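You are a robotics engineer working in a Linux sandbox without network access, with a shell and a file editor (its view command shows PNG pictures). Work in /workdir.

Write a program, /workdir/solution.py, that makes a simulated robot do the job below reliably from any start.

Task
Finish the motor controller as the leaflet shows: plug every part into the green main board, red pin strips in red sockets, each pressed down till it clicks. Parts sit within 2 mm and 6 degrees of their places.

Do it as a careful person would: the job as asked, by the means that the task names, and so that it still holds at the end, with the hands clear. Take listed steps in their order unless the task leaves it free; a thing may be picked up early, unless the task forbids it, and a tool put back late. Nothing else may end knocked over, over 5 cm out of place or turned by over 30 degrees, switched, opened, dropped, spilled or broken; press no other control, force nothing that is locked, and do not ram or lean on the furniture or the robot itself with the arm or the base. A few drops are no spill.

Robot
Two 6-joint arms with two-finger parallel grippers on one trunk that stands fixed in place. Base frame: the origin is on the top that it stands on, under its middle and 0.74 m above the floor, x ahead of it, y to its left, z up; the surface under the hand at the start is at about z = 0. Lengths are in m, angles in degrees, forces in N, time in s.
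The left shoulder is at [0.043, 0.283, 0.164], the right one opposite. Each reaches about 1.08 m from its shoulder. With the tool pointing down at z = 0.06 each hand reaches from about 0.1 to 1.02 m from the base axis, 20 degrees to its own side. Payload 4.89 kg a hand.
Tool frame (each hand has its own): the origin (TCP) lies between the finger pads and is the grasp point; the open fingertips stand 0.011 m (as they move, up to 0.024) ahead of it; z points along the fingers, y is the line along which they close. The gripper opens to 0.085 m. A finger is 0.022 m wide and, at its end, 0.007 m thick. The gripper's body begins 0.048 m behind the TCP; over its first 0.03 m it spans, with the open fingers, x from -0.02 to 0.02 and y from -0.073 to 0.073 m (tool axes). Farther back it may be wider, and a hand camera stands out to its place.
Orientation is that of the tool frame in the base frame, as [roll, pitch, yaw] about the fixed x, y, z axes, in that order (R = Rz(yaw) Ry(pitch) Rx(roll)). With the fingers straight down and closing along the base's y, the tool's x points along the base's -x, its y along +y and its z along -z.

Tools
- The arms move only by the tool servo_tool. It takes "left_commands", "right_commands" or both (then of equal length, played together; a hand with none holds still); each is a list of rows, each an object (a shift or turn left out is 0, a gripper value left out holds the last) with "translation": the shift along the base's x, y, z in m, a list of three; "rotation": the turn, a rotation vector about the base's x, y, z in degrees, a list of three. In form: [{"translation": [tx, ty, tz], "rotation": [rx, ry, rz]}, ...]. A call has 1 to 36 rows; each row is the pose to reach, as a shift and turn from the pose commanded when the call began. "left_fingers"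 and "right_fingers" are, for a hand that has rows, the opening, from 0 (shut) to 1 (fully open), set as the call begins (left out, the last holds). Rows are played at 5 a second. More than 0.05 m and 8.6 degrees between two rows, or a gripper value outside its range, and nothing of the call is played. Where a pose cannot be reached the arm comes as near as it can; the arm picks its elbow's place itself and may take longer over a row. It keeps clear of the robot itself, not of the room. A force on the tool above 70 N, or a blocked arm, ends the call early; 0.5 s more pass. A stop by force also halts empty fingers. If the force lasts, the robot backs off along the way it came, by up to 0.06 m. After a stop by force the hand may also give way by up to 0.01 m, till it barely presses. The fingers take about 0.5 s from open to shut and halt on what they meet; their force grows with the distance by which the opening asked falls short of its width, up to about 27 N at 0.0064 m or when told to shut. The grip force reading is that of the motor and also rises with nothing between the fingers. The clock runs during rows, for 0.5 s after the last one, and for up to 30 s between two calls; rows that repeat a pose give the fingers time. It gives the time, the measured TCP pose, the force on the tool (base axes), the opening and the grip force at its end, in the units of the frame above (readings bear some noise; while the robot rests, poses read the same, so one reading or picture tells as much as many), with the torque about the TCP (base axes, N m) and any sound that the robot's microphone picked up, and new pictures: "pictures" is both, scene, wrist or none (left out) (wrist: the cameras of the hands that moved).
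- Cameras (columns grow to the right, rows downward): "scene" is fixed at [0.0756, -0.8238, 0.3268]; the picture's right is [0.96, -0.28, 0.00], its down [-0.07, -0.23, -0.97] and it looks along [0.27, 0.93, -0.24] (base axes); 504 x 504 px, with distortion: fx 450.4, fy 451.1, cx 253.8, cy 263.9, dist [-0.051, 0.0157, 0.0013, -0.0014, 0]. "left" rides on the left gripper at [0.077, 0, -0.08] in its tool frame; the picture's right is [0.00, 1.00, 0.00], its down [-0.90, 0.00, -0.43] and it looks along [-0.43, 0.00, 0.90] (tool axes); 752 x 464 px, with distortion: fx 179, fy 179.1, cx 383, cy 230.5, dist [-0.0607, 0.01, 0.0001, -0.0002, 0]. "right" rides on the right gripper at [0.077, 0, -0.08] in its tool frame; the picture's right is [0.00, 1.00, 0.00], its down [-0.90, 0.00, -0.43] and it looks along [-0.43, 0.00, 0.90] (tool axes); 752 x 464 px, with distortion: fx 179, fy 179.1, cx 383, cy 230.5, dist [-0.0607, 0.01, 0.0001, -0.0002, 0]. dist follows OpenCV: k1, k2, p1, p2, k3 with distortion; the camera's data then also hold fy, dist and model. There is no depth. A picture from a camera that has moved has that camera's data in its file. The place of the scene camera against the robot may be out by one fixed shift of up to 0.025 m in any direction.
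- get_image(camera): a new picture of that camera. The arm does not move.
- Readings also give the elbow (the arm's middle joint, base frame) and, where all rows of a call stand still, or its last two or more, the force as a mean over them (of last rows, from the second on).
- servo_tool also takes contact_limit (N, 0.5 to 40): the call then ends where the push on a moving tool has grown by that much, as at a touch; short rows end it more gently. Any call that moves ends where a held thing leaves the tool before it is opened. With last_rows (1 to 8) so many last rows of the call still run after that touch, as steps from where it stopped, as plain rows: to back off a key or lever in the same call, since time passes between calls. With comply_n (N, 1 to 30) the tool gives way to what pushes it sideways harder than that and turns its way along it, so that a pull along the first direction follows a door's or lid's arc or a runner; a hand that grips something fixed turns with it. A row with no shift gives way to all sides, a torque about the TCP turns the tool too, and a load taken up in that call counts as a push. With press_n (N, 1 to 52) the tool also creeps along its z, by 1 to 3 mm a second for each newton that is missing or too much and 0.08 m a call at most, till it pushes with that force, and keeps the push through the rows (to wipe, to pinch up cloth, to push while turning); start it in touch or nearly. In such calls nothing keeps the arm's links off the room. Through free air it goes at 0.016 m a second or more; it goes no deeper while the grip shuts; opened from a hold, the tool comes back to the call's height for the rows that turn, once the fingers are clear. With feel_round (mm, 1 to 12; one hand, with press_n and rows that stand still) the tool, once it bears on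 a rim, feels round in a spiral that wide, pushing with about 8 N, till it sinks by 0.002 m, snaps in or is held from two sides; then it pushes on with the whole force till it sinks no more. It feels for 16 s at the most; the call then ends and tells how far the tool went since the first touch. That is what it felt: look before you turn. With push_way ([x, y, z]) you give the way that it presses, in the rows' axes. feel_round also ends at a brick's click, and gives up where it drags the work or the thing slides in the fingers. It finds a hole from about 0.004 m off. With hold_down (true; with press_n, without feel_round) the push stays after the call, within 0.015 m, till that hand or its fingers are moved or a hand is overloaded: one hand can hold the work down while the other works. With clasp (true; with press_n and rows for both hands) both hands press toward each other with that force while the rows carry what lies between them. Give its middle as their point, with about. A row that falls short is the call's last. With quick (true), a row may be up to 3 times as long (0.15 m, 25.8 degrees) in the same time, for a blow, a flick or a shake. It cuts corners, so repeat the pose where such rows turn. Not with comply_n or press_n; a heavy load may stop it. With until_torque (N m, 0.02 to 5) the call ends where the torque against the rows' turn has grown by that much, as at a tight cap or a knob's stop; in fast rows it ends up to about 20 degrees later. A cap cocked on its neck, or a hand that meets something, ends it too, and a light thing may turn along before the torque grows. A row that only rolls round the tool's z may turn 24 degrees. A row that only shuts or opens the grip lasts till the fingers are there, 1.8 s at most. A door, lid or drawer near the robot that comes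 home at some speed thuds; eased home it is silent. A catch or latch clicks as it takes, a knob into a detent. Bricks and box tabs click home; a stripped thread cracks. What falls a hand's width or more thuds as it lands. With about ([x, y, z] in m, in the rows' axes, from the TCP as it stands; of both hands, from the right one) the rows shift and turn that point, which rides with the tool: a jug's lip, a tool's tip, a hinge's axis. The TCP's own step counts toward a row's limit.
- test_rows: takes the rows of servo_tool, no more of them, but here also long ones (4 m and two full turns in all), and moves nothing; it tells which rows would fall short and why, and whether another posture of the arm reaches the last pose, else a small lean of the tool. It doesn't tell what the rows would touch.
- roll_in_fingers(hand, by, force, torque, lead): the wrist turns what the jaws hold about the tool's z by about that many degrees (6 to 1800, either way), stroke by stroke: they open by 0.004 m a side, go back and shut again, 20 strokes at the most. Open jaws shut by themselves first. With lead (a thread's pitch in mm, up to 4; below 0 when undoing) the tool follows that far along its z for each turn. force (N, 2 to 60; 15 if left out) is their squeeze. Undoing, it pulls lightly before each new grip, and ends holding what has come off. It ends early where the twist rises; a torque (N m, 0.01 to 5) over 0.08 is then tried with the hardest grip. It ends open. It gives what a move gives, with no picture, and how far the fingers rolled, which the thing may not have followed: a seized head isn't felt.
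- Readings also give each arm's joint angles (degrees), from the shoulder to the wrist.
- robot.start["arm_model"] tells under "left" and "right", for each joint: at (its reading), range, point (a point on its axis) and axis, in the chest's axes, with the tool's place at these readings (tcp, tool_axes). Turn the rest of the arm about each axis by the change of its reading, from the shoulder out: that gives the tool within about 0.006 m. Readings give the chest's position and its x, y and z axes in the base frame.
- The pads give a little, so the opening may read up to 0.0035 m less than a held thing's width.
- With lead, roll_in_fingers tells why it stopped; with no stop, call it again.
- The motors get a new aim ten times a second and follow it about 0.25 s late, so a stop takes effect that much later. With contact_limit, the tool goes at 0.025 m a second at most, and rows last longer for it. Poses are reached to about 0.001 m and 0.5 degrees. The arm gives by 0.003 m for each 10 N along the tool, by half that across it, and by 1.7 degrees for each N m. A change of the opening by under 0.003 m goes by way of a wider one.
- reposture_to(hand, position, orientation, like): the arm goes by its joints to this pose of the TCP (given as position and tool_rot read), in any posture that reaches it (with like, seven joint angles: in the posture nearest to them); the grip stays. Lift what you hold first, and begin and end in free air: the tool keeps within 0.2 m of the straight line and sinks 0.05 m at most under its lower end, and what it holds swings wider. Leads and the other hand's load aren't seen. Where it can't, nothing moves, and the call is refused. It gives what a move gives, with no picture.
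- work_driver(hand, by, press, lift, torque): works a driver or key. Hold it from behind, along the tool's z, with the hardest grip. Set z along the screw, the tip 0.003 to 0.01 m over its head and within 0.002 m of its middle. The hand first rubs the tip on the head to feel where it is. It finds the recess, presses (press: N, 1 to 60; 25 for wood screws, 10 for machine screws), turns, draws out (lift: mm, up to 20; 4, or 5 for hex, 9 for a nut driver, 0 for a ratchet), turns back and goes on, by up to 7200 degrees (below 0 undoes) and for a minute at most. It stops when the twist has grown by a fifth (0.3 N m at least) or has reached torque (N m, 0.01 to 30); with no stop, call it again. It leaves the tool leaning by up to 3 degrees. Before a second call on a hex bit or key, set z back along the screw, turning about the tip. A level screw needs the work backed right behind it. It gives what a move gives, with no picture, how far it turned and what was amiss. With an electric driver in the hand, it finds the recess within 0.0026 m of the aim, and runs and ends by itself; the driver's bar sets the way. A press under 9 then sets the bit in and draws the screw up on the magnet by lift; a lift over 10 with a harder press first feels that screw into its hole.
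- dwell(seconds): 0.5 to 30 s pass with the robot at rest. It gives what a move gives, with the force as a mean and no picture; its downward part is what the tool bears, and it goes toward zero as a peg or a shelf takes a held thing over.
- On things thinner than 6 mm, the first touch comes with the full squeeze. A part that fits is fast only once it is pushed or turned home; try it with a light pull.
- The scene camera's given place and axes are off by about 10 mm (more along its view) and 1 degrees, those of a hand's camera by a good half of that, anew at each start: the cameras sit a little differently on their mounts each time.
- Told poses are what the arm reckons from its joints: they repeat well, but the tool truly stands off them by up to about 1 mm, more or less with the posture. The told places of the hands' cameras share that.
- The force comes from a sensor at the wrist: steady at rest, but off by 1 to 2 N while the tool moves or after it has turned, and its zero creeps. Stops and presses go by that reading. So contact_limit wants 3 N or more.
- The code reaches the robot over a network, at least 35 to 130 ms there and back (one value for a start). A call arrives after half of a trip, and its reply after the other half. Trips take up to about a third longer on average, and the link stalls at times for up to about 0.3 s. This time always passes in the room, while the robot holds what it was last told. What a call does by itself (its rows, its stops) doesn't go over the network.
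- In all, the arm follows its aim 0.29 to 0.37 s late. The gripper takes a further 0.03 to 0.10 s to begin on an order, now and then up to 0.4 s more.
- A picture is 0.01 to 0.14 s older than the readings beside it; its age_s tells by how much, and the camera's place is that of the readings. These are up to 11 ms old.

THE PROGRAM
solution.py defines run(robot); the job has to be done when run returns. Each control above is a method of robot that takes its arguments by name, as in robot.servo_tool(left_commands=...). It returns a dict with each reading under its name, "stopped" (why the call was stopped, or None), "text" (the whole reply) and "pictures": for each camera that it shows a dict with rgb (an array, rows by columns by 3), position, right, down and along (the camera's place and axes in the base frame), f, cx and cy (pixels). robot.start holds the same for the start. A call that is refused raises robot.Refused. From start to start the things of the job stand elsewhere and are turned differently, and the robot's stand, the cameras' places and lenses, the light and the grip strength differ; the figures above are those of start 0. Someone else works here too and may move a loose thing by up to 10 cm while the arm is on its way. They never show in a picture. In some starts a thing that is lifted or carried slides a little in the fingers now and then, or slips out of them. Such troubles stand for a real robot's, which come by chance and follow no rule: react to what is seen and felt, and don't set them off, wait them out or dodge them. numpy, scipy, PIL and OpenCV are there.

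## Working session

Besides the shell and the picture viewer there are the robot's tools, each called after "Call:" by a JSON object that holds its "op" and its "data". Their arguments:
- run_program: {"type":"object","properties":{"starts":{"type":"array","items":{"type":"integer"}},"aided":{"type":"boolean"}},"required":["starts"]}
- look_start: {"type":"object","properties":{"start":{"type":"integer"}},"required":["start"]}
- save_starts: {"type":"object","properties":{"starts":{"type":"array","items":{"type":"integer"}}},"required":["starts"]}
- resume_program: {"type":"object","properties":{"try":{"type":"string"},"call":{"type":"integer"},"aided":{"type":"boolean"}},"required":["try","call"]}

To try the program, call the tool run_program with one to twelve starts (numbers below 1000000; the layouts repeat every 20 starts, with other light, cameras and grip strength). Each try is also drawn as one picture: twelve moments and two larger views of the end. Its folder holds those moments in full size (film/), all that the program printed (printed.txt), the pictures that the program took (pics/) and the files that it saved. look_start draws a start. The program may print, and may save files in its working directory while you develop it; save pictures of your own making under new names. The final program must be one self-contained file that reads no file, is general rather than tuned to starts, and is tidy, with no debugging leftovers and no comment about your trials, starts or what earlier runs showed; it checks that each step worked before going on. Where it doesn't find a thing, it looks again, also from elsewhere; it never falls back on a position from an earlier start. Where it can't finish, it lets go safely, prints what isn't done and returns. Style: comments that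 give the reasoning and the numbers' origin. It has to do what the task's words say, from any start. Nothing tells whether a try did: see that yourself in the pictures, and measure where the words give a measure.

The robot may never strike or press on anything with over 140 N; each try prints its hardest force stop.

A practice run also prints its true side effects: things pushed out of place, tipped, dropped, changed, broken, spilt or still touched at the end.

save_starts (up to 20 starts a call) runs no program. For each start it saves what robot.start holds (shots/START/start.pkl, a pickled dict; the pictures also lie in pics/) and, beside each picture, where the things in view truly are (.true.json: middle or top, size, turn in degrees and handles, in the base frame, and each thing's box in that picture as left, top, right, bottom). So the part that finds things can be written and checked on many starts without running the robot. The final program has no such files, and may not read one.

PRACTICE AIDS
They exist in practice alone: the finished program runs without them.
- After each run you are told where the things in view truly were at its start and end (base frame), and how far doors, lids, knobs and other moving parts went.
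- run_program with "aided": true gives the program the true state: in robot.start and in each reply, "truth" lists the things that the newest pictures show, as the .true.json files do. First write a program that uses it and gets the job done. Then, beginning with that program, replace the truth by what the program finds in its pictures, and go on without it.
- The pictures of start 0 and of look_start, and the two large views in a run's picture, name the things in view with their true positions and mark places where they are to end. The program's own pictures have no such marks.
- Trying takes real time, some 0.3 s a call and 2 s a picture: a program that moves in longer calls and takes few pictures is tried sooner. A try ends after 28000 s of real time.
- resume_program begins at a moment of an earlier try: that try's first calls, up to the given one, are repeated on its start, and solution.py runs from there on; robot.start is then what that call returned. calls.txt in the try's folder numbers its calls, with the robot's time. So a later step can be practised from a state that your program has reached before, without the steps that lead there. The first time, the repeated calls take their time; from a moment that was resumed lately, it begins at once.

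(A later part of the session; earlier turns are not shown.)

```bash
cd /workdir; cat src/20_vision.py src/30_scene.py
```

```text
# ------------------------------------------------------------------ pictures

# Colours are compared as brightness and two colour differences. Glare and shade
# change mainly the brightness, so that counts for less.
TINT = np.array([[0.2, 0.2, 0.2], [0.8, -0.8, 0.0], [-0.4, -0.4, 0.8]], np.float32) / 255
PAINT_TINTS = np.array(list(PAINTS.values()), np.float32) @ TINT.T
BLUR = 0.6               # px, the cameras' usual softness
LIGHT = (0.5, 1.5)       # how much darker or brighter than its paint a thing may look
SHADE = (0.2, 1.5)       # the same between the fingers
SIDE_LIGHT = 0.55        # the light comes from above; upright faces get this much of it
RAYS = 3                 # rays along each side of a pixel when a shape is drawn


def blurred(image, sigma):
    return cv2.GaussianBlur(image, (0, 0), sigma, borderType=cv2.BORDER_REPLICATE).reshape(image.shape)


@dataclass
class Camera:
    """What the program learns about a hand's camera."""
    mount: np.ndarray = field(default_factory=pose)               # its true pose in its told one
    gain: np.ndarray = field(default_factory=lambda: np.ones(3))  # undoes the colour cast


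class View:
    """One picture, with the hands (shape, pose) that may hide things in it."""

    def __init__(self, picture, camera, hands):
        self.rgb, self.camera, self.hands = picture["rgb"], camera, hands
        axes = np.array([picture["right"], picture["down"], picture["along"]]).T
        self.told = pose(np.array(picture["position"]) * 1000, Rotation.from_matrix(axes).as_matrix())
        self.focal = np.array([picture["f"], picture.get("fy", picture["f"])])
        self.centre = np.array([picture["cx"], picture["cy"]])
        self.lens = picture.get("dist", np.zeros(5))
        self.size = np.array(self.rgb.shape[1::-1])

    @property
    def pose(self):
        return self.told @ self.camera.mount

    @cached_property
    def free(self):
        """1 where no hand is in the way."""
        free = Window(self, (0, 0), self.size, 1).draw(self.hands)[1] < 0
        return cv2.erode(free.astype(np.uint8), np.ones((7, 7)))

    def masked(self, thing):
        """The same view, with one more thing in the way."""
        view = copy.copy(self)
        view.hands = self.hands + [thing]
        return view

    def distance(self, point):
        """From the camera to the point; infinite if the picture doesn't show it."""
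        u, v = spot = self.pixels(point).astype(int)
        shown = (spot > 10).all() and (spot < self.size - 10).all() and self.free[v, u]
        return np.linalg.norm(point - self.pose[:3, 3]) if shown else np.inf

    def radial(self, r2):
        k1, k2, _, _, k3 = self.lens
        return 1 + r2 * (k1 + r2 * (k2 + r2 * k3))

    def tangential(self, flat):
        p = np.array([self.lens[3], self.lens[2]])
        return 2 * flat * (flat @ p)[..., None] + p * (flat ** 2).sum(-1, keepdims=True)

    def lens_pixels(self, points):
        """Pixels of points given in the camera's frame."""
        flat = points[..., :2] / np.maximum(points[..., 2:], 1.0)
        r2 = (flat ** 2).sum(-1, keepdims=True)
        flat = flat / np.sqrt(np.maximum(r2 / 25, 1))     # far outside, the lens formula no longer holds
        return (flat * self.radial(np.minimum(r2, 9)) + self.tangential(flat)) * self.focal + self.centre

    def pixels(self, points):
        return self.lens_pixels(apply(inv(self.pose), points))

    def rays(self, pixels):
        """Directions in the camera's frame, with z = 1."""
        true = np.linspace(0, 3, 300)
        stretch = self.radial(true ** 2)
        seen = (pixels - self.centre) / self.focal
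        seen = seen - self.tangential(seen)
        flat = seen / np.interp(np.linalg.norm(seen, axis=-1), np.maximum.accumulate(true * stretch), stretch)[..., None]
        return np.concatenate([flat, np.ones_like(flat[..., :1])], -1).astype(np.float32)

    def on_level(self, pixels, height):
        """Where the pixels' rays meet a level plane."""
        T = self.pose
        rays = self.rays(pixels) @ T[:3, :3].T
        return T[:3, 3] + rays * (height - T[2, 3]) / np.minimum(rays[..., 2:], -1e-3)

    def tints(self, rgb):
        return (rgb * self.camera.gain).astype(np.float32) @ TINT.T


class Window:
    """A rectangle of a picture into which shapes are drawn by casting rays."""

    def __init__(self, view, low, high, fine):
        self.view, self.fine = view, fine
        self.low = np.clip(np.floor(low), 0, view.size - 4).astype(int)
        self.high = np.clip(np.ceil(high), self.low + 4, view.size).astype(int)
        self.width, self.height = self.high - self.low
        self.area = np.s_[self.low[1]:self.high[1], self.low[0]:self.high[0]]
        v, u = np.mgrid[:self.height * fine, :self.width * fine]
        # The rays stand on a skewed grid, so that upright edges are resolved finer than their spacing.
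        du, dv = (v % fine + 0.5) / fine, 1 - (u % fine + 0.5) / fine
        self.rays = view.rays(np.stack([u + du, v + dv], -1) / fine - 0.5 + self.low)
        self.pixel = (v // fine) * self.width + u // fine

    def draw(self, things):
        """Per ray the depth and the face (3 * paint + its normal's axis, or -1) of the nearest thing."""
        depth = np.full(self.pixel.shape, np.inf, np.float32)
        face = np.full(self.pixel.shape, -1)
        for shape, T in things:
            M = inv(self.view.pose) @ T
            spots = (self.view.lens_pixels(apply(M, shape.corners)) - self.low + 0.5) * self.fine
            slack = 1 + 0.06 * np.ptp(spots, axis=1).max(1, keepdims=True)      # the lens bends long edges
            starts = np.clip(spots.min(1) - slack, 0, depth.shape[::-1]).astype(int)
            ends = np.clip(spots.max(1) + slack, 0, depth.shape[::-1]).astype(int)
            shown = np.flatnonzero((ends > starts).all(1))
            if not len(shown):
                continue
            eye = inv(M)[:3, 3]
            rays = np.tensordot(M[:3, :3].T.astype(np.float32), self.rays, (1, 2))
            slowness = 1 / np.where(rays == 0, np.float32(1e-9), rays)
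            lows = (shape.low - eye).astype(np.float32)[..., None, None]
            highs = (shape.high - eye).astype(np.float32)[..., None, None]
            for i in shown:
                box = np.s_[..., starts[i, 1]:ends[i, 1], starts[i, 0]:ends[i, 0]]
                a, b = lows[i] * slowness[box], highs[i] * slowness[box]
                enter, leave = np.minimum(a, b), np.maximum(a, b)
                if shape.round[i]:
                    flat, middle = rays[box][:2], (lows[i] + highs[i])[:2] / 2
                    norm = (flat ** 2).sum(0) + 1e-12
                    nearest = (flat * middle).sum(0) / norm
                    inside = (highs[i, 0] - middle[0]) ** 2 - ((flat * nearest - middle) ** 2).sum(0)
                    chord = np.sign(inside) * np.sqrt(np.abs(inside) / norm)
                    enter[:2], leave[:2] = nearest - chord, nearest + chord
                near = enter.max(0)
                hit = (near < leave.min(0)) & (near < depth[box]) & (near > 0)
                np.copyto(depth[box], near, where=hit)
                np.copyto(face[box], 3 * shape.paint[i] + np.where(near == enter[2], 2, near == enter[1]), where=hit)
        return depth, face

    def shares(self, face, blur):
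        """The faces that show, and the share of each in each pixel."""
        drawn = face >= 0
        faces = np.flatnonzero(np.bincount(face[drawn], minlength=1) + (not drawn.any()))
        slots = self.pixel[drawn] * len(faces) + np.searchsorted(faces, face[drawn])
        count = np.bincount(slots, minlength=self.height * self.width * len(faces))
        return faces, blurred(count.reshape(self.height, self.width, -1).astype(np.float32) / self.fine ** 2, blur)

    def shrunk(self, image):
        return cv2.resize(image.astype(np.float32), (self.width, self.height), interpolation=cv2.INTER_AREA)


def face_tints(faces, T):
    """The colours to expect of a shape's faces."""
    return PAINT_TINTS[faces // 3] * (SIDE_LIGHT + (1 - SIDE_LIGHT) * np.abs(T[2, faces % 3, None])).astype(np.float32)


class Patch(Window):
    """The piece of a picture round one shape, explained as that shape in front of a background.

    The background is the known things around, each face in a colour of its own, plus a smooth
    field for shade and glare. All colours are solved for, so the light need not be known.
    """

    def __init__(self, view, shape, T, around=(), margin=6, fine=RAYS, light=LIGHT):
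        spots = view.pixels(apply(T, shape.corners.reshape(-1, 3)))
        low, high = spots.min(0) - margin, spots.max(0) + margin + 1
        super().__init__(view, low, high, fine)
        self.shape, self.light = shape, light
        self.seen = view.tints(view.rgb[self.area])
        self.level = np.median(self.seen, axis=(0, 1))
        self.mid_rays = self.shrunk(self.rays)
        self.behind, face = self.draw(around)
        self.behind[face // 3 == PAINT["mat"]] = np.inf
        self.ground = np.dstack([self.shares(face, BLUR)[1], self.smooth_fields()])
        depth, face = self.draw([(shape, T)])
        self.usable = blurred(self.shrunk(self.draw(view.hands)[0] < depth), 0.8) < 0.1
        cover = self.shrunk(face >= 0)
        in_frame = ((spots > 0) & (spots < view.size)).all(1).mean()
        self.shown = in_frame * (cover * self.usable).sum() / (cover.sum() + 1)

    def smooth_fields(self):
        """Tent functions some 12 px apart, too broad to mimic a part."""
        def tents(length):
            count = min(length // 12, 5) + 2
            return np.maximum(0, 1 - np.abs(np.linspace(0, count - 1, length)[:, None] - np.arange(count)))
        fields = tents(self.height)[:, None, :, None] * tents(self.width)[None, :, None, :]
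        return fields.reshape(self.height, self.width, -1).astype(np.float32)

    def explain(self, seen, basis, expected, hold):
        """The colours with which the basis images add up to the picture; hold ties them to those expected."""
        usable = weight = self.usable.ravel().astype(np.float32)
        for _ in range(2):
            weighted = basis.T * weight
            gram = weighted @ basis + hold.T[:, :, None] * np.eye(len(hold))
            colours = np.linalg.solve(gram, (weighted @ seen + hold * expected).T[..., None])[..., 0].T.astype(np.float32)
            error = seen - basis @ colours
            size = np.sqrt(1 + (error ** 2).sum(1) / OUTLIER ** 2)
            used, weight = weight, usable / size
        misfit = 2 * OUTLIER ** 2 * usable @ (size - 1) + (hold * (colours - expected) ** 2).sum()
        return misfit, colours, error, used, gram

    @cached_property
    def empty_misfit(self):
        """The misfit of the background alone."""
        basis = blurred(self.ground, 0.7).reshape(-1, self.ground.shape[-1])
        nothing = np.zeros((basis.shape[1], 3))
        return self.explain(blurred(self.seen, 0.7).reshape(-1, 3) - self.level, basis, nothing, nothing + 0.3)[0]

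    def likeness(self, T):
        """The share of what stands out from the background that the shape at T accounts for."""
        return 1 - self.compare(T, 0.7, 0.3)[0] / (self.empty_misfit + 1e-9)

    def compare(self, T, soften=0.0, firm=1.0):
        """The misfit of pose T and the normal equations for a better one.

        soften (px) blurs both sides, which widens the pull; firm is how much the paints' own colours count.
        """
        blur = np.hypot(BLUR, soften)
        depth, face = self.draw([(self.shape, T)])
        face[depth > self.behind + 2] = -1
        faces, shares = self.shares(face, blur)
        n, cover = len(faces), shares.sum(-1, keepdims=True)
        seen, ground = (blurred(self.seen, soften), blurred(self.ground, soften)) if soften else (self.seen, self.ground)
        basis = np.dstack([shares, (1 - cover) * ground]).reshape(cover.size, -1)
        tints = face_tints(faces, T)
        plain = shares @ tints
        inner = plain * cover ** 3 * self.usable[..., None]
        light = np.clip((inner * seen * cover).sum() / ((inner * plain).sum() + 1e-9), *self.light)
        expected = np.zeros((basis.shape[1], 3))
        expected[:n] = light * tints - self.level
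        hold = np.full(expected.shape, 0.3)
        hold[:n] += firm * shares[self.usable].sum(0)[:, None] * [0.15, 0.7, 0.7]
        misfit, colours, error, weight, gram = self.explain(seen.reshape(-1, 3) - self.level, basis, expected, hold)

        # How the picture changes with each of the six small steps of the pose.
        M = inv(self.view.pose) @ T
        drawn = face >= 0
        reach = (blurred(self.shrunk(np.where(drawn, depth, 0)), blur + 0.5) + 1e-4 * M[2, 3]) / (
            blurred(self.shrunk(drawn), blur + 0.5) + 1e-4)
        points = apply(inv(M), self.mid_rays * reach[..., None]).reshape(-1, 3)
        front, back = shares @ colours[:n], ground @ colours[n:]
        slopes = [(np.gradient(cover, axis=a) * back - np.gradient(front, axis=a)).reshape(-1, 3) for a in (1, 0)]
        spacing = np.array([np.diff(self.mid_rays[..., :2], axis=a).mean((0, 1)) for a in (1, 0)])
        along = (M[:2, :3] - self.mid_rays.reshape(-1, 3)[:, :2, None] * M[2, :3]) / reach.reshape(-1, 1, 1)
        flow = np.concatenate([along, np.radians(np.cross(points[:, None], along))], -1)
        change = (np.stack(slopes, -1) @ np.linalg.inv(spacing).T @ flow).astype(np.float32).transpose(1, 0, 2)
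        mixed = (basis.T * weight) @ change
        stiffness = sum((c.T * weight) @ c - m.T @ np.linalg.solve(g, m) for c, m, g in zip(change, mixed, gram))
        pull = np.einsum("cpk,pc->k", change, error * weight[:, None])
        self.model = (basis @ colours + self.level).reshape(self.seen.shape)
        return misfit, stiffness, pull


OUTLIER = 0.04           # a colour error beyond this (10 grey levels) counts less and less
NOISE = 0.08             # colour error of a pixel, set high because neighbours share theirs


@dataclass
class Fit:
    pose: np.ndarray
    misfit: float
    sureness: np.ndarray     # inverse covariance of a step from the pose


def refine(patches, T, spread, prior=None, soften=0.0, firm=1.0, rounds=6, frame=None):
    """Gauss-Newton fit of one pose to patches; spread is the doubt about the prior along its own or a frame's axes."""
    prior = T if prior is None else prior
    axes = np.eye(6) if frame is None else np.kron(np.eye(2), (inv(prior) @ frame)[:3, :3])
    spring = axes / np.square(spread) @ axes.T
    for _ in range(rounds):
        misfit, stiffness, pull = map(sum, zip(*(p.compare(T, soften, firm) for p in patches)))
        sureness = stiffness / NOISE ** 2 + spring
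        step = np.linalg.solve(sureness, pull / NOISE ** 2 + spring @ step_between(T, prior))
        T = nudged(T, step / max(1, np.abs(step / [3, 3, 3, 10, 10, 10]).max()))
        if step @ stiffness @ step < NOISE ** 2 * 0.3:
            break
    return Fit(T, misfit, sureness)


# ------------------------------------------------------------------ board, mat and leaflet

BENCH = np.array([[20, -660], [720, 660]])       # corners (x, y) of the area in which things are looked for


def top_view(views, height, cell):
    """The bench from above (rows along x, columns along y), each cell from the nearest free view."""
    points = np.stack(np.meshgrid(*(np.arange(a, b, cell) for a, b in BENCH.T), height, indexing="ij"), -1)[:, :, 0]
    image, nearest = np.full(points.shape, PAINT_TINTS[PAINT["mat"]]), np.full(points.shape[:2], np.inf)
    for view in views:
        spots = view.pixels(points).astype(np.float32)
        distance = np.linalg.norm(points - view.pose[:3, 3], axis=-1)
        better = (distance < nearest) & (cv2.remap(view.free, spots, None, cv2.INTER_NEAREST) > 0)
        rgb = cv2.remap(blurred(view.rgb, cell / 3), spots, None, cv2.INTER_LINEAR, borderMode=cv2.BORDER_REPLICATE)
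        image[better], nearest[better] = view.tints(rgb[better]), distance[better]
    return image


def match_plan(image, cell, shape, yaws, near=None, within=20):
    """Where the shape's plan fits a top view best: x, y and yaw."""
    order = np.argsort(shape.high[:, 2])
    best = (-np.inf,)
    for yaw in yaws:
        T = turn(z=yaw)
        half = np.ceil(np.abs(T[:2, :2]) @ shape.size[:2] / 2 / cell).astype(int)
        plan = np.zeros((*(2 * half + 1) * 4, 4), np.float32)
        for i in order:
            outline = (apply(T, shape.corners[i, [0, 2, 6, 4]])[:, :2] / cell + half) * 4 + 1.5
            cv2.fillConvexPoly(plan, np.rint(outline[:, ::-1]).astype(np.int32), [*PAINT_TINTS[shape.paint[i]].tolist(), 1])
        plan = cv2.resize(plan, None, fx=0.25, fy=0.25, interpolation=cv2.INTER_AREA)
        plan = plan[..., :3] - plan[..., 3:] * plan[..., :3].sum((0, 1)) / plan[..., 3].sum()
        scores = cv2.matchTemplate(image, plan, cv2.TM_CCORR)
        places = BENCH[0] + (np.indices(scores.shape).reshape(2, -1).T + half) * cell
        scores = scores.ravel() if near is None else np.where((abs(places - near) < within).all(1), scores.ravel(), -np.inf)
        best = max(best, (scores.max(), *places[scores.argmax()], yaw))
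    return best[1:]


@dataclass(eq=False)
class Site:
    """One socket of the board."""
    kind: Kind
    place: tuple
    filled: bool = False

    def solids(self):
        return self.kind.socket.moved(*self.place) + (self.kind.shape.moved(*self.place) if self.filled else [])


def fit_marks(views, marks, T, spread):
    """The pose that lays the marks on the pictures, from a guess within a few mm; None if they aren't there."""
    for soften, margin, fine in ((2.0, 10, 1), (1.0, 6, 2), (0.0, 4, RAYS)):
        patches = [Patch(min(views, key=lambda view: view.distance(apply(T, mark.middle))), mark, T, (), margin, fine)
                   for mark in marks]
        patches = [patch for patch in patches if patch.shown > 0.8]
        if len(patches) < 4:
            return None
        T = refine(patches, T, spread, soften=soften, firm=0.03 + soften / 2).pose
    return T if np.median([patch.likeness(T) for patch in patches]) > 0.15 else None


class Board:
    def __init__(self):
        self.sites = [Site(kind, place) for kind in KINDS for place in kind.places]
        self.pose = None

    def landmarks(self):
        return [Shape(site.solids()) for site in self.sites] + [Shape(MOTOR_PLUG.moved(*at)) for at in MOTOR_PLUGS]

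    def shape(self):
        return Shape(BOARD_PLATES.solids, *(mark.solids for mark in self.landmarks()))

    def seat(self, site):
        return self.pose @ shift(*site.place)

    def search(self, views):
        """The board's rough pose, wherever it lies in these views."""
        shape = Shape(self.shape().solids, block("mat", BOARD_PLATES.size[:2] + 50, (-30, -29)))
        *near, yaw = match_plan(top_view(views, SOCKET_TOP - 8, 5), 5, shape, range(0, 180, 6))
        # The green oblong gives the yaw but for a half turn; the sockets, seen without the green, settle that.
        image = top_view(views, SOCKET_TOP, 2.5)
        yaws = np.add.outer([yaw, yaw + 180], row(9, 2)).ravel()
        x, y, yaw = match_plan(image - blurred(image, 3), 2.5, shape, yaws, near)
        return shift(x, y, SOCKET_TOP) @ turn(z=yaw)

    def fit(self, view, T):
        return fit_marks([view], self.landmarks(), T, (10, 10, 8, 1, 1, 5))


def search_mat(views):
    """The mat lies across the bench, either way round; the hue of its holders tells its rough pose."""
    image = top_view(views, 22, 4) * np.float32([0, 1, 1])
    x, y, yaw = match_plan(image - blurred(image, 5), 4, MAT, np.add.outer([-90, 90], row(21, 1.5)).ravel())
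    return shift(x, y) @ turn(z=yaw)


def find_mat(views):
    return fit_marks(views, HOLDERS, search_mat(views), (10, 10, 0.01, 0.001, 0.001, 3))


def find_leaflet(views, mat):
    """The leaflet stands behind the mat, facing the robot; its foot is where wood gives way to paper."""
    edge = Shape(block("wood", (16, 460), (-1, 0)), block("paper", (8, 420), (0, 1), (4, 0)))
    image = top_view(views, 2, 2) * np.float32([0.5, 1, 1])
    x, y, yaw = match_plan(image, 2, edge, row(21, 1), mat[:2, 3] + (245, 0), (65, 160))
    return shift(x, y) @ turn(z=yaw) @ turn(y=-LEAFLET_SLOPE)


def calibrate(camera, sightings):
    """Finds the camera's mount from the board's pose in views from several sides; returns the board's pose."""
    seen = [(view.told, inv(view.pose) @ T) for view, T in sightings]
    first = sightings[0][1]

    def errors(x):
        mount, board = nudged(pose(), x[:6]), nudged(first, x[6:])
        # Told places are off by about 0.5 mm from posture to posture; mounts by some 6 mm and 0.5 degrees.
        rows = [step_between(board, told @ mount @ M) / np.repeat([0.5, 0.1], 3) for told, M in seen]
        return np.r_[np.ravel(rows), x[:6] / np.repeat([6, 0.5], 3), (board[2, 3] - SOCKET_TOP) / 0.4]

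    solution = least_squares(errors, np.zeros(12), loss="soft_l1", f_scale=2)
    camera.mount = nudged(pose(), solution.x[:6])
    camera.res = solution.fun
    return nudged(first, solution.x[6:])


def balance_colours(camera, views, things):
    """Sets the camera's gain so that the mat has its own colour."""
    mat = [view.rgb[(Window(view, (0, 0), view.size, 1).draw(things)[1] // 3 == PAINT["mat"]) & (view.free > 0)]
           for view in views if view.camera is camera]
    camera.gain = PAINTS["mat"] / np.median(np.vstack(mat), axis=0)
```

```bash
cd /workdir; cat src/35_parts.py src/40_arms.py
```

```text
# ------------------------------------------------------------------ loose parts

GROUNDS = [3 * PAINT[name] + 2 for name in ("wood", "mat", "plate", "green")]     # faces that parts may lie on
ODD = 0.07               # colour difference from the ground beyond grain and soft shadows


class Sight:
    """A view beside what it would show without the loose parts: each pixel's nearest known colour."""

    def __init__(self, view, things):
        self.view = view
        self.seen = seen = view.tints(blurred(view.rgb, 0.8))
        face = Window(view, (0, 0), view.size, 1).draw(things)[1]
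        self.bare = seen.copy()
        self.odd = np.where((face >= 0) & (view.free > 0), np.float32(9), np.float32(0))
        for number in np.unique(face[face >= 0]):
            region = (face == number).astype(np.uint8)
            near = np.nonzero(cv2.dilate(region, np.ones((5, 5))))
            inner = cv2.erode(region, np.ones((5, 5)))[1::4, 1::4, None].astype(np.float32)
            if number in GROUNDS and inner.sum() > 30:
                tint, light, trust = self.ground(inner)[near], (0.85, 1.0), 1.0
            else:
                tint, light, trust = PAINT_TINTS[number // 3], (0.25, 1.5), 0.6
            gain = np.clip((seen[near] * tint).sum(-1) / (tint * tint).sum(-1), *light)
            gap = trust * (seen[near] - gain[:, None] * tint)
            size = np.linalg.norm(gap, axis=1)
            self.bare[near] = np.where((size < self.odd[near])[:, None], seen[near] - gap, self.bare[near])
            self.odd[near] = np.minimum(self.odd[near], size)

    def ground(self, region):
        """A broad face's own colour: its local mean, with less and less regard to what differs from it."""
        small = self.seen[1::4, 1::4]
        usual = ground = np.median(small[region[..., 0] > 0], axis=0)
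        for width in (18, 10, 7):
            weight = region / (1 + ((small - ground) ** 2).sum(-1, keepdims=True) / 0.04 ** 2) ** 2
            ground = (blurred(weight * small, width) + 1e-4 * usual) / (blurred(weight, width) + 1e-4)
        return cv2.resize(ground, self.seen.shape[1::-1])

    def blobs(self):
        """Place and steepness of the ray for each odd area, or for each piece of one too big for a part."""
        mask = cv2.morphologyEx((self.odd > ODD).astype(np.uint8), cv2.MORPH_CLOSE, np.ones((3, 3)))
        labels = cv2.connectedComponents(cv2.morphologyEx(mask, cv2.MORPH_OPEN, np.ones((4, 4))))[1]
        for v, u in ndimage.value_indices(labels, ignore_value=0).values():
            spots = np.c_[u, v]
            place, *sides = self.view.on_level(spots.mean(0) + [[0, 0], [1, 0], [0, 1]], PART_HEIGHT)
            ray = self.view.pose[:3, 3] - place
            steep = ray[2] / np.linalg.norm(ray)
            area = len(spots) * np.linalg.norm(np.cross(*(sides - place))) * steep
            # A fuse shows 45 square mm at the least, the processor board 800 at the most.
            if 45 < area < 4000 and steep > 0.6:
                yield place, steep
                if area > 900:
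                    along = spots @ np.linalg.eigh(np.cov(spots.T))[1][:, 1]
                    for piece in np.array_split(spots[np.argsort(along)], int(area / 450)):
                        yield self.view.on_level(piece.mean(0), PART_HEIGHT), steep


def ground_height(things, place):
    """The height of the highest broad face under a place."""
    heights = [0.0]
    for shape, T in things:
        at = apply(inv(T), place)[:2]
        under = (shape.low[:, :2] < at).all(1) & (at < shape.high[:, :2]).all(1) & np.isin(3 * shape.paint + 2, GROUNDS)
        heights += list(shape.high[under, 2] + T[2, 3])
    return max(heights)


def crossing(views, spots):
    """The point nearest to the rays through one pixel of each view."""
    across, eyes = [], []
    for view, spot in zip(views, spots):
        ray = view.pose[:3, :3] @ view.rays(spot)
        across.append(np.eye(3) - np.outer(ray, ray) / (ray @ ray))
        eyes.append(across[-1] @ view.pose[:3, 3])
    level = 1e-3 * np.outer(UP, UP)      # with a single ray, the usual height of a part decides
    return np.linalg.solve(sum(across) + level, sum(eyes) + level @ UP * PART_HEIGHT)


PART_HEIGHT = 16         # of the middle of a part that lies on the mat


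@dataclass(eq=False)
class Hint:
    """A place at which something seems to lie."""
    place: np.ndarray
    odds: np.ndarray         # how well each kind suits it

    def promise(self, kind):
        own = self.odds[KINDS.index(kind)]
        return own * (max(own, 0) / self.odds.max()) ** 8


@dataclass(eq=False)
class Lump:
    """A part that lies loose."""
    kind: Kind
    pose: np.ndarray

    @property
    def place(self):
        return apply(self.pose, self.kind.shape.middle)


class Album:
    """Small pictures of every kind of part from all sides, to tell roughly what lies somewhere and how."""
    CELL, SIDE, COUNT = 2.0, 26, 200     # mm a cell; cells that span the longest part; sides about 14 degrees apart

    def __init__(self):
        i = np.arange(self.COUNT)
        self.turns = [turn(x=x) @ turn(z=z) for x, z in zip(np.degrees(np.arccos(1 - (2 * i + 1) / self.COUNT)), 137.508 * i)]
        middle, far = (self.SIDE - 1) / 2, 170
        blank = dict(rgb=np.zeros((self.SIDE, self.SIDE, 3)), position=(0, 0, -far / 1000), right=(1, 0, 0),
                     down=(0, 1, 0), along=(0, 0, 1), f=far / self.CELL, cx=middle, cy=middle)
        window = Window(View(blank, Camera(), ()), (0, 0), (self.SIDE, self.SIDE), RAYS)
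        pictures, covers = [], []
        for kind in KINDS:
            for R in self.turns:
                faces, shares = window.shares(window.draw([(kind.shape, R @ shift(*-kind.shape.middle))])[1], 0.7)
                lit = np.where(faces % 3 == np.abs(R[2, :3]).argmax(), np.float32(1), np.float32(SIDE_LIGHT))
                pictures.append((shares * lit @ PAINT_TINTS[faces // 3]).ravel())
                covers.append(shares.sum(-1).ravel())
        self.covers, self.pictures = np.array(covers), np.array(pictures)
        self.covered = self.pictures * self.covers.repeat(3, 1)
        self.power = (self.pictures ** 2).sum(1, keepdims=True)

    def match(self, sight, place, play):
        """Tries all pictures in all turns within so many cells of a place.

        Returns by how much each (kind, try) lessens the squared colour error, and what gives a try's pose.
        """
        facing = shift(*place) @ turn(*swing(UP, place - sight.view.pose[:3, 3]))
        planes = [facing @ turn(z=z) for z in range(0, 360, 15)]
        cells = row(self.SIDE + 2 * play, self.CELL)
        flat = np.stack(np.meshgrid(cells, cells, 0), -1)[:, :, 0]
        spots = sight.view.pixels(np.vstack([apply(plane, flat) for plane in planes])).astype(np.float32)
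        seen, bare = (blurred(cv2.remap(image, spots, None, cv2.INTER_LINEAR, borderMode=cv2.BORDER_REPLICATE), 0.5)
                      for image in (sight.seen, sight.bare))
        # Most of what is merely darker than the ground is taken for shadow.
        bare *= 0.35 + 0.65 * np.clip((seen * bare).sum(-1) / ((bare * bare).sum(-1) + 1e-6), 0.5, 1)[..., None]
        tries = list(itertools.product(range(len(planes)), range(2 * play + 1), range(2 * play + 1)))

        def crops(image):
            return np.array([image[k * len(cells) + v:][:self.SIDE, u:u + self.SIDE].ravel() for k, v, u in tries]).T

        # With a part the place shows light * picture + (1 - cover) * bare; the light is solved for.
        common = self.pictures @ crops(seen - bare) + self.covered @ crops(bare)
        light = np.clip(common / self.power, 0.65, 1.4)
        gains = (light * (2 * common - light * self.power) - 2 * self.covers @ crops(((seen - bare) * bare).sum(-1))
                 - self.covers ** 2 @ crops((bare ** 2).sum(-1)))

        def pose_of(kind, number):
            k, v, u = tries[number % len(tries)]
            return (planes[k] @ shift((u - play) * self.CELL, (v - play) * self.CELL)
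                    @ self.turns[number // len(tries)] @ shift(*-kind.shape.middle))

        return gains.reshape(len(KINDS), -1), pose_of

    def hints(self, sights, wanted):
        """What seems to lie at wanted places, each thing as the clearest look shows it; the clearest first."""
        found = [(Hint(place, self.match(sight, place, 1)[0].max(1)), steep)
                 for sight in sights for place, steep in sight.blobs() if wanted(place)]
        hints = []
        for hint, steep in sorted(found, key=lambda pair: -pair[0].odds.max() * pair[1] ** 2):
            if hint.odds.max() > 0.03 and all(span(hint.place, other.place) > 12 for other in hints):
                hints.append(hint)
        return hints

    def guesses(self, sights, place, things):
        """The likeliest kinds and poses of what lies near a place."""
        matches = [self.match(sight, place, 3) for sight in sights]
        odds = sum(gains.max(1) for gains, _ in matches) / len(sights)
        views, out = [sight.view for sight in sights], []
        for k in np.argsort(-odds)[:3]:
            kind, middle = KINDS[k], KINDS[k].shape.middle
            spots = [view.pixels(apply(pose_of(kind, gains[k].argmax()), middle))
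                     for view, (gains, pose_of) in zip(views, matches)]
            centre, poses = crossing(views, spots), []
            for view, (gains, pose_of) in zip(views, matches):
                enough = len(poses) + 5
                best = np.argpartition(-gains[k], 300)[:300]
                for number in best[np.argsort(-gains[k, best])]:
                    T = pose_of(kind, number)
                    if len(poses) < enough and all(np.trace(T[:3, :3].T @ other[:3, :3]) < 2.6 for other in poses):
                        poses.append(T)
                        # Along its ray, a guess lies where the views agree or where it rests on the ground.
                        at = apply(T, middle)
                        ray = (at - view.pose[:3, 3]) / (at[2] - view.pose[2, 3])
                        rises = [ground_height(things, at) - kind.shape.foot(T), centre[2] - at[2]]
                        out += [(kind, shift(*ray * rise) @ T) for rise in rises[:1 + (3 < rises[1] - rises[0] < 40)]]
        return out

    def identify(self, sights, place, things):
        """What lies near a place and exactly how, from close views; None if it is no part."""
        guesses = self.guesses(sights, place, things)
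        for soften, fine, rounds, keep in ((1.2, 1, 3, 8), (0.7, 2, 5, 2), (0.3, RAYS, 5, 1)):
            # All guesses are judged on the same pixels.
            frame = Shape([(0, corner, corner, False) for kind, T in guesses for corner in apply(T, kind.shape.hull)])
            patches = [Patch(sight.view, frame, pose(), things, 3, fine) for sight in sights]
            fits = []
            for kind, T in guesses:
                for patch in patches:
                    patch.shape = kind.shape
                fits.append((kind, refine(patches, T, (6, 6, 6, 30, 30, 30), soften=soften, firm=0.3, rounds=rounds)))
            fits.sort(key=lambda fit: fit[1].misfit)
            guesses = [(kind, fit.pose) for kind, fit in fits[:keep]]
            if keep == 2:
                guesses += [(guesses[0][0], twin) for twin in twins(*guesses[0])]
        kind, T = guesses[0]
        self.fits = fits
        self.like = np.mean([Patch(sight.view, kind.shape, T, things).likeness(T) for sight in sights])
        return Lump(kind, settled(kind, T, things)) if self.like > 0.38 else None


def settled(kind, T, things):
    """A pose that nearly has the part lie flat on the ground, made exact."""
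    middle = apply(T, kind.shape.middle)
    for side in kind.shape.sides @ T[:3, :3].T:
        flat = shift(*middle) @ turn(*swing(side, -UP)) @ shift(*-middle) @ T
        rise = ground_height(things, middle) - kind.shape.foot(flat)
        if apart(T, flat)[1] < 8 and abs(rise) < 2:
            return shift(z=rise) @ flat
    return T


def locate(view, kind, guess, things, frame, spread, light=LIGHT):
    """A part's pose near a guess, from one view, and its likeness there."""
    T = guess
    for soften, margin, fine in ((1.5, 10, 1), (0.3, 5, RAYS)):
        patch = Patch(view, kind.shape, T, things, margin, fine, light)
        T = refine([patch], T, spread, guess, soften, 0.03 + soften / 5, frame=frame).pose
    return T, patch.likeness(T)


def drift(view, kind, guess, seen, steady):
    """How far a part's middle is from the guess. One view hardly tells distance, so it's taken to be none along steady."""
    was, now = (apply(T, kind.shape.middle) for T in (guess, seen))
    ray = now - view.pose[:3, 3]
    return now - was - ray * ((now - was) @ steady) / (ray @ steady)


def colours_at(view, points):
    spots = view.pixels(points).astype(np.float32)
    return view.tints(cv2.remap(view.rgb, spots, None, cv2.INTER_LINEAR))


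def pin_yaw(shows):
    """How far the buzzer's two pins are turned from its x, from side views (view, its pose).

    The pins are two thin streaks below the body; their spacing in each view depends on the yaw.
    """
    yaws, across, slack = np.arange(-90, 90), row(201, 0.1), row(51, 0.1)
    scores = np.zeros(len(yaws))
    for view, T in shows:
        x, y, _ = apply(inv(T), view.pose[:3, 3])
        facing = np.degrees(np.arctan2(y, x))
        strip = np.stack(np.meshgrid(0, across, np.linspace(-4.3, -2.3, 9)), -1)[:, 0]
        profile = colours_at(view, apply(T @ turn(z=facing), strip))
        streaks = np.linalg.norm(np.median(profile - ndimage.median_filter(profile, (25, 1, 1)), axis=1), axis=1)
        streaks = ndimage.gaussian_filter1d(streaks, 1.5)
        angles = np.radians(yaws - facing)
        pins = [r * np.sin(angles) / (1 - r * np.cos(angles) / np.hypot(x, y)) for r in row(2, 7.6)]
        scores += np.prod([np.interp(pin[:, None] + slack, across, streaks) for pin in pins], axis=0).max(1) ** 0.25
    pin_yaw.last = scores
    return yaws[ndimage.gaussian_filter1d(scores, 2, mode="wrap").argmax()]


def hole_yaw(shows):
    """0 or 180, by whether the terminal block's grey wire holes show on the side that faces the camera."""
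    view, T = shows[len(shows) // 2]
    side = np.sign(apply(inv(T), view.pose[:3, 3])[1])
    face = np.stack(np.meshgrid(row(40, 0.3), 6.5 * side, np.linspace(6.5, 13, 20)), -1)[0]
    orange = np.linalg.norm(colours_at(view, apply(T, face))[..., 1:], axis=-1)
    holes = (orange < 0.5 * np.percentile(orange, 80)).mean() > 0.12     # they make up a third of that band
    return 0 if holes == (side < 0) else 180


def twins(kind, T):
    """The poses, half a turn away, in which the part fills the same room."""
    return [T @ shift(*kind.shape.middle) @ turn(*axis) @ shift(*-kind.shape.middle) for axis in 180 * np.eye(3)]
# ------------------------------------------------------------------ arms

ROW_SHIFT, ROW_TURN, ROW_COUNT = 48, 7.8, 36     # just within servo_tool's limits
FULL_OPENING = 85
WRIST = 242              # from the TCP back to the last two joints
CARRY = 68               # a seated relay, the tallest thing on the mat, ends 10 mm lower
CAMERA = (77, 0, -80)    # in the tool frame
GIVE = 0.36              # mm that the arm yields to each newton


class Trouble(Exception):
    """A step didn't work out; whoever catches this looks again and starts anew."""


@dataclass
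class Load:
    """A part in a hand."""
    kind: Kind
    pose: np.ndarray         # in the tool frame
    width: float             # the opening with which it was gripped
    inspected: bool = False


class Arm:
    def __init__(self, side, start):
        self.side, self.sign = side, 1 if side == "left" else -1
        self.shoulder = np.add(start["chest position"], start["arm_model"][side]["point"][0]) * 1000
        self.rest = tool_down(480, 380 * self.sign, 440)     # high above all that the other arm does
        self.camera, self.load = Camera(), None
        self.read(start)
        self.aim = self.pose     # the commanded pose, to which rows refer

    def read(self, reply):
        axes = Rotation.from_euler("xyz", reply[self.side + "_tool_rot"], degrees=True).as_matrix()
        self.pose = pose(np.array(reply[self.side + "_position"]) * 1000, axes)
        self.opening = float(np.clip(reply[self.side + "_opening"] * 1000, 0, FULL_OPENING))
        self.force = np.array(reply[self.side + "_force"])

    def bearing(self, T):
        """Which way the arm points; its wrist lies 127 mm beside its plane."""
        x, y, _ = T[:3, 3] - WRIST * T[:3, 2] - self.shoulder
        return np.degrees(np.arctan2(y, x) + self.sign * np.arcsin(min(1, 127 / np.hypot(x, y))))

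    def reaches(self, T):
        """Whether the arm can take this pose in its usual posture, clear of itself and the table."""
        sideways = turn(z=self.bearing(T))[:3, 1]
        link = np.cross(T[:3, 2], sideways)      # along the 100 mm between the first two wrist joints
        if np.linalg.norm(link) < 0.5:           # near the pose in which two wrist axes line up
            return False
        link /= np.linalg.norm(link)
        wrist = T[:3, 3] - WRIST * T[:3, 2]
        joint = wrist - 100 * link
        stretch = np.linalg.norm(np.cross(joint - self.shoulder, sideways))
        return (160 < stretch < 790 and span(wrist, self.shoulder) > 235 and joint[2] > 110
                and T[:3, 0] @ link < np.cos(np.radians(9)))     # the last joint lacks 10 degrees of a full turn

    def coordinates(self, T):
        """Place, tilt and yaw, the yaw within the half turn to either side that the last joint allows."""
        tilted = turn(*swing(-UP, T[:3, 2]))
        x, y, _ = np.cross(T[:3, 2], turn(z=self.bearing(T))[:3, 1]) @ tilted[:3, :3]
        middle = np.degrees(np.arctan2(y, x))
        return np.r_[T[:3, 3], swing(-UP, T[:3, 2])[:2], middle + wrap(heading(inv(tilted) @ T @ DOWN) - middle)]

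    def raised(self, T):
        """The pose, lifted till hand and load pass over everything on the mat."""
        foot = min(hand_shape(30).foot(T), self.load.kind.shape.foot(T @ self.load.pose) if self.load else np.inf)
        return shift(z=max(0, CARRY - foot)) @ T

    def path(self, way):
        """One pose for each row on the way from the first of these poses through the others."""
        marks = [self.coordinates(T) for T in way]
        out = []
        for a, b in zip(marks, marks[1:]):
            def between(share):
                q = a + share * (b - a)
                return shift(*q[:3]) @ turn(*q[3:5]) @ turn(z=q[5]) @ DOWN

            eighths = [between(share) for share in np.linspace(0, 1, 9)]
            rows = 8 * np.max([np.divide(apart(A, B), (ROW_SHIFT, ROW_TURN)) for A, B in zip(eighths, eighths[1:])])
            out += map(between, np.linspace(0, 1, int(rows) + 2)[1:])
        return out

    def rows(self, poses):
        return {self.side + "_commands": [
            dict(translation=((T - self.aim)[:3, 3] / 1000).tolist(), rotation=turn_between(self.aim, T).tolist())
            for T in poses]}


class Rig:
    """Both arms, and the calls that move them."""

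    def __init__(self, robot):
        self.robot = robot
        self.arms = [Arm(side, robot.start) for side in ("left", "right")]
        self.clicks = 0

    def other(self, arm):
        return self.arms[arm is self.arms[0]]

    def play(self, pieces, opening, options):
        """One call. Returns whether it ended early; raises Trouble unless that was asked for or is harmless."""
        call = dict(options)
        for arm, poses in pieces.items():
            call.update(arm.rows(poses))
            if opening is not None:
                call[arm.side + "_fingers"] = float(np.clip(opening / FULL_OPENING, 0, 1))
        try:
            reply = self.robot.servo_tool(**call)
        except self.robot.Refused as refusal:
            raise Trouble(f"a move was refused: {refusal}") from refusal
        text, stopped = reply["text"], bool(reply["stopped"])
        self.clicks += any(line.startswith("heard") and ("snap" in line or "click" in line) for line in text.splitlines())
        for arm in self.arms:
            arm.read(reply)
        for arm, poses in pieces.items():
            # A pose is reached with some scatter, so the reading only trims the commanded pose unless it is far off.
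            astray = stopped or np.max(np.divide(apart(poses[-1], arm.pose), (1.2, 0.9))) > 1
            arm.aim = arm.pose if astray else nudged(poses[-1], 0.25 * step_between(poses[-1], arm.pose))
        for arm in self.arms:
            if arm.load and arm.opening < 1.5:
                name, arm.load = arm.load.kind.name, None
                raise Trouble(f"the {name} slipped out of the fingers")
        if "out of reach" in text:
            raise Trouble("a pose was out of reach")
        if stopped and not options and "left the tool" not in text:
            raise Trouble(f"the arm was stopped: {reply['stopped']}")
        return stopped

    def move(self, ways, opening=None, **options):
        """Moves each arm through its poses; returns whether one of the options ended the move early."""
        paths = {arm: arm.path([arm.aim, *way]) for arm, way in ways.items()}
        count = max(map(len, paths.values())) + 1        # the last pose twice, as the arm follows late
        for first in range(0, count, ROW_COUNT):
            pieces = {arm: (path + path[-1:] * count)[first:min(count, first + ROW_COUNT)] for arm, path in paths.items()}
            if self.play(pieces, opening, options):
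                # A plain move goes on from where it was interrupted.
                return bool(options) or self.move(
                    {arm: path[np.argmin([sum(apart(T, arm.aim)) for T in path]):] for arm, path in paths.items()}, opening)
        return False

    def go(self, arm, *way, **how):
        return self.move({arm: way}, **how)

    def grip(self, arm, opening):
        self.go(arm, arm.aim, opening=opening)

    def press(self, arm, force, **feel):
        """Pushes straight down, and takes the push off again so that the hand won't lunge when it lets go."""
        before = arm.force[2]
        stopped = self.play({arm: [arm.aim] * 5}, None, dict(press_n=force, push_way=[0, 0, -1], **feel))
        if not stopped:
            arm.aim = shift(z=-GIVE * max(0, arm.force[2] - before)) @ arm.pose
            self.go(arm, arm.pose)

    def look(self, arm):
        picture = self.robot.get_image(camera=arm.side)["pictures"][arm.side]
        return View(picture, arm.camera, [(hand_shape(a.opening), a.pose) for a in self.arms])
```

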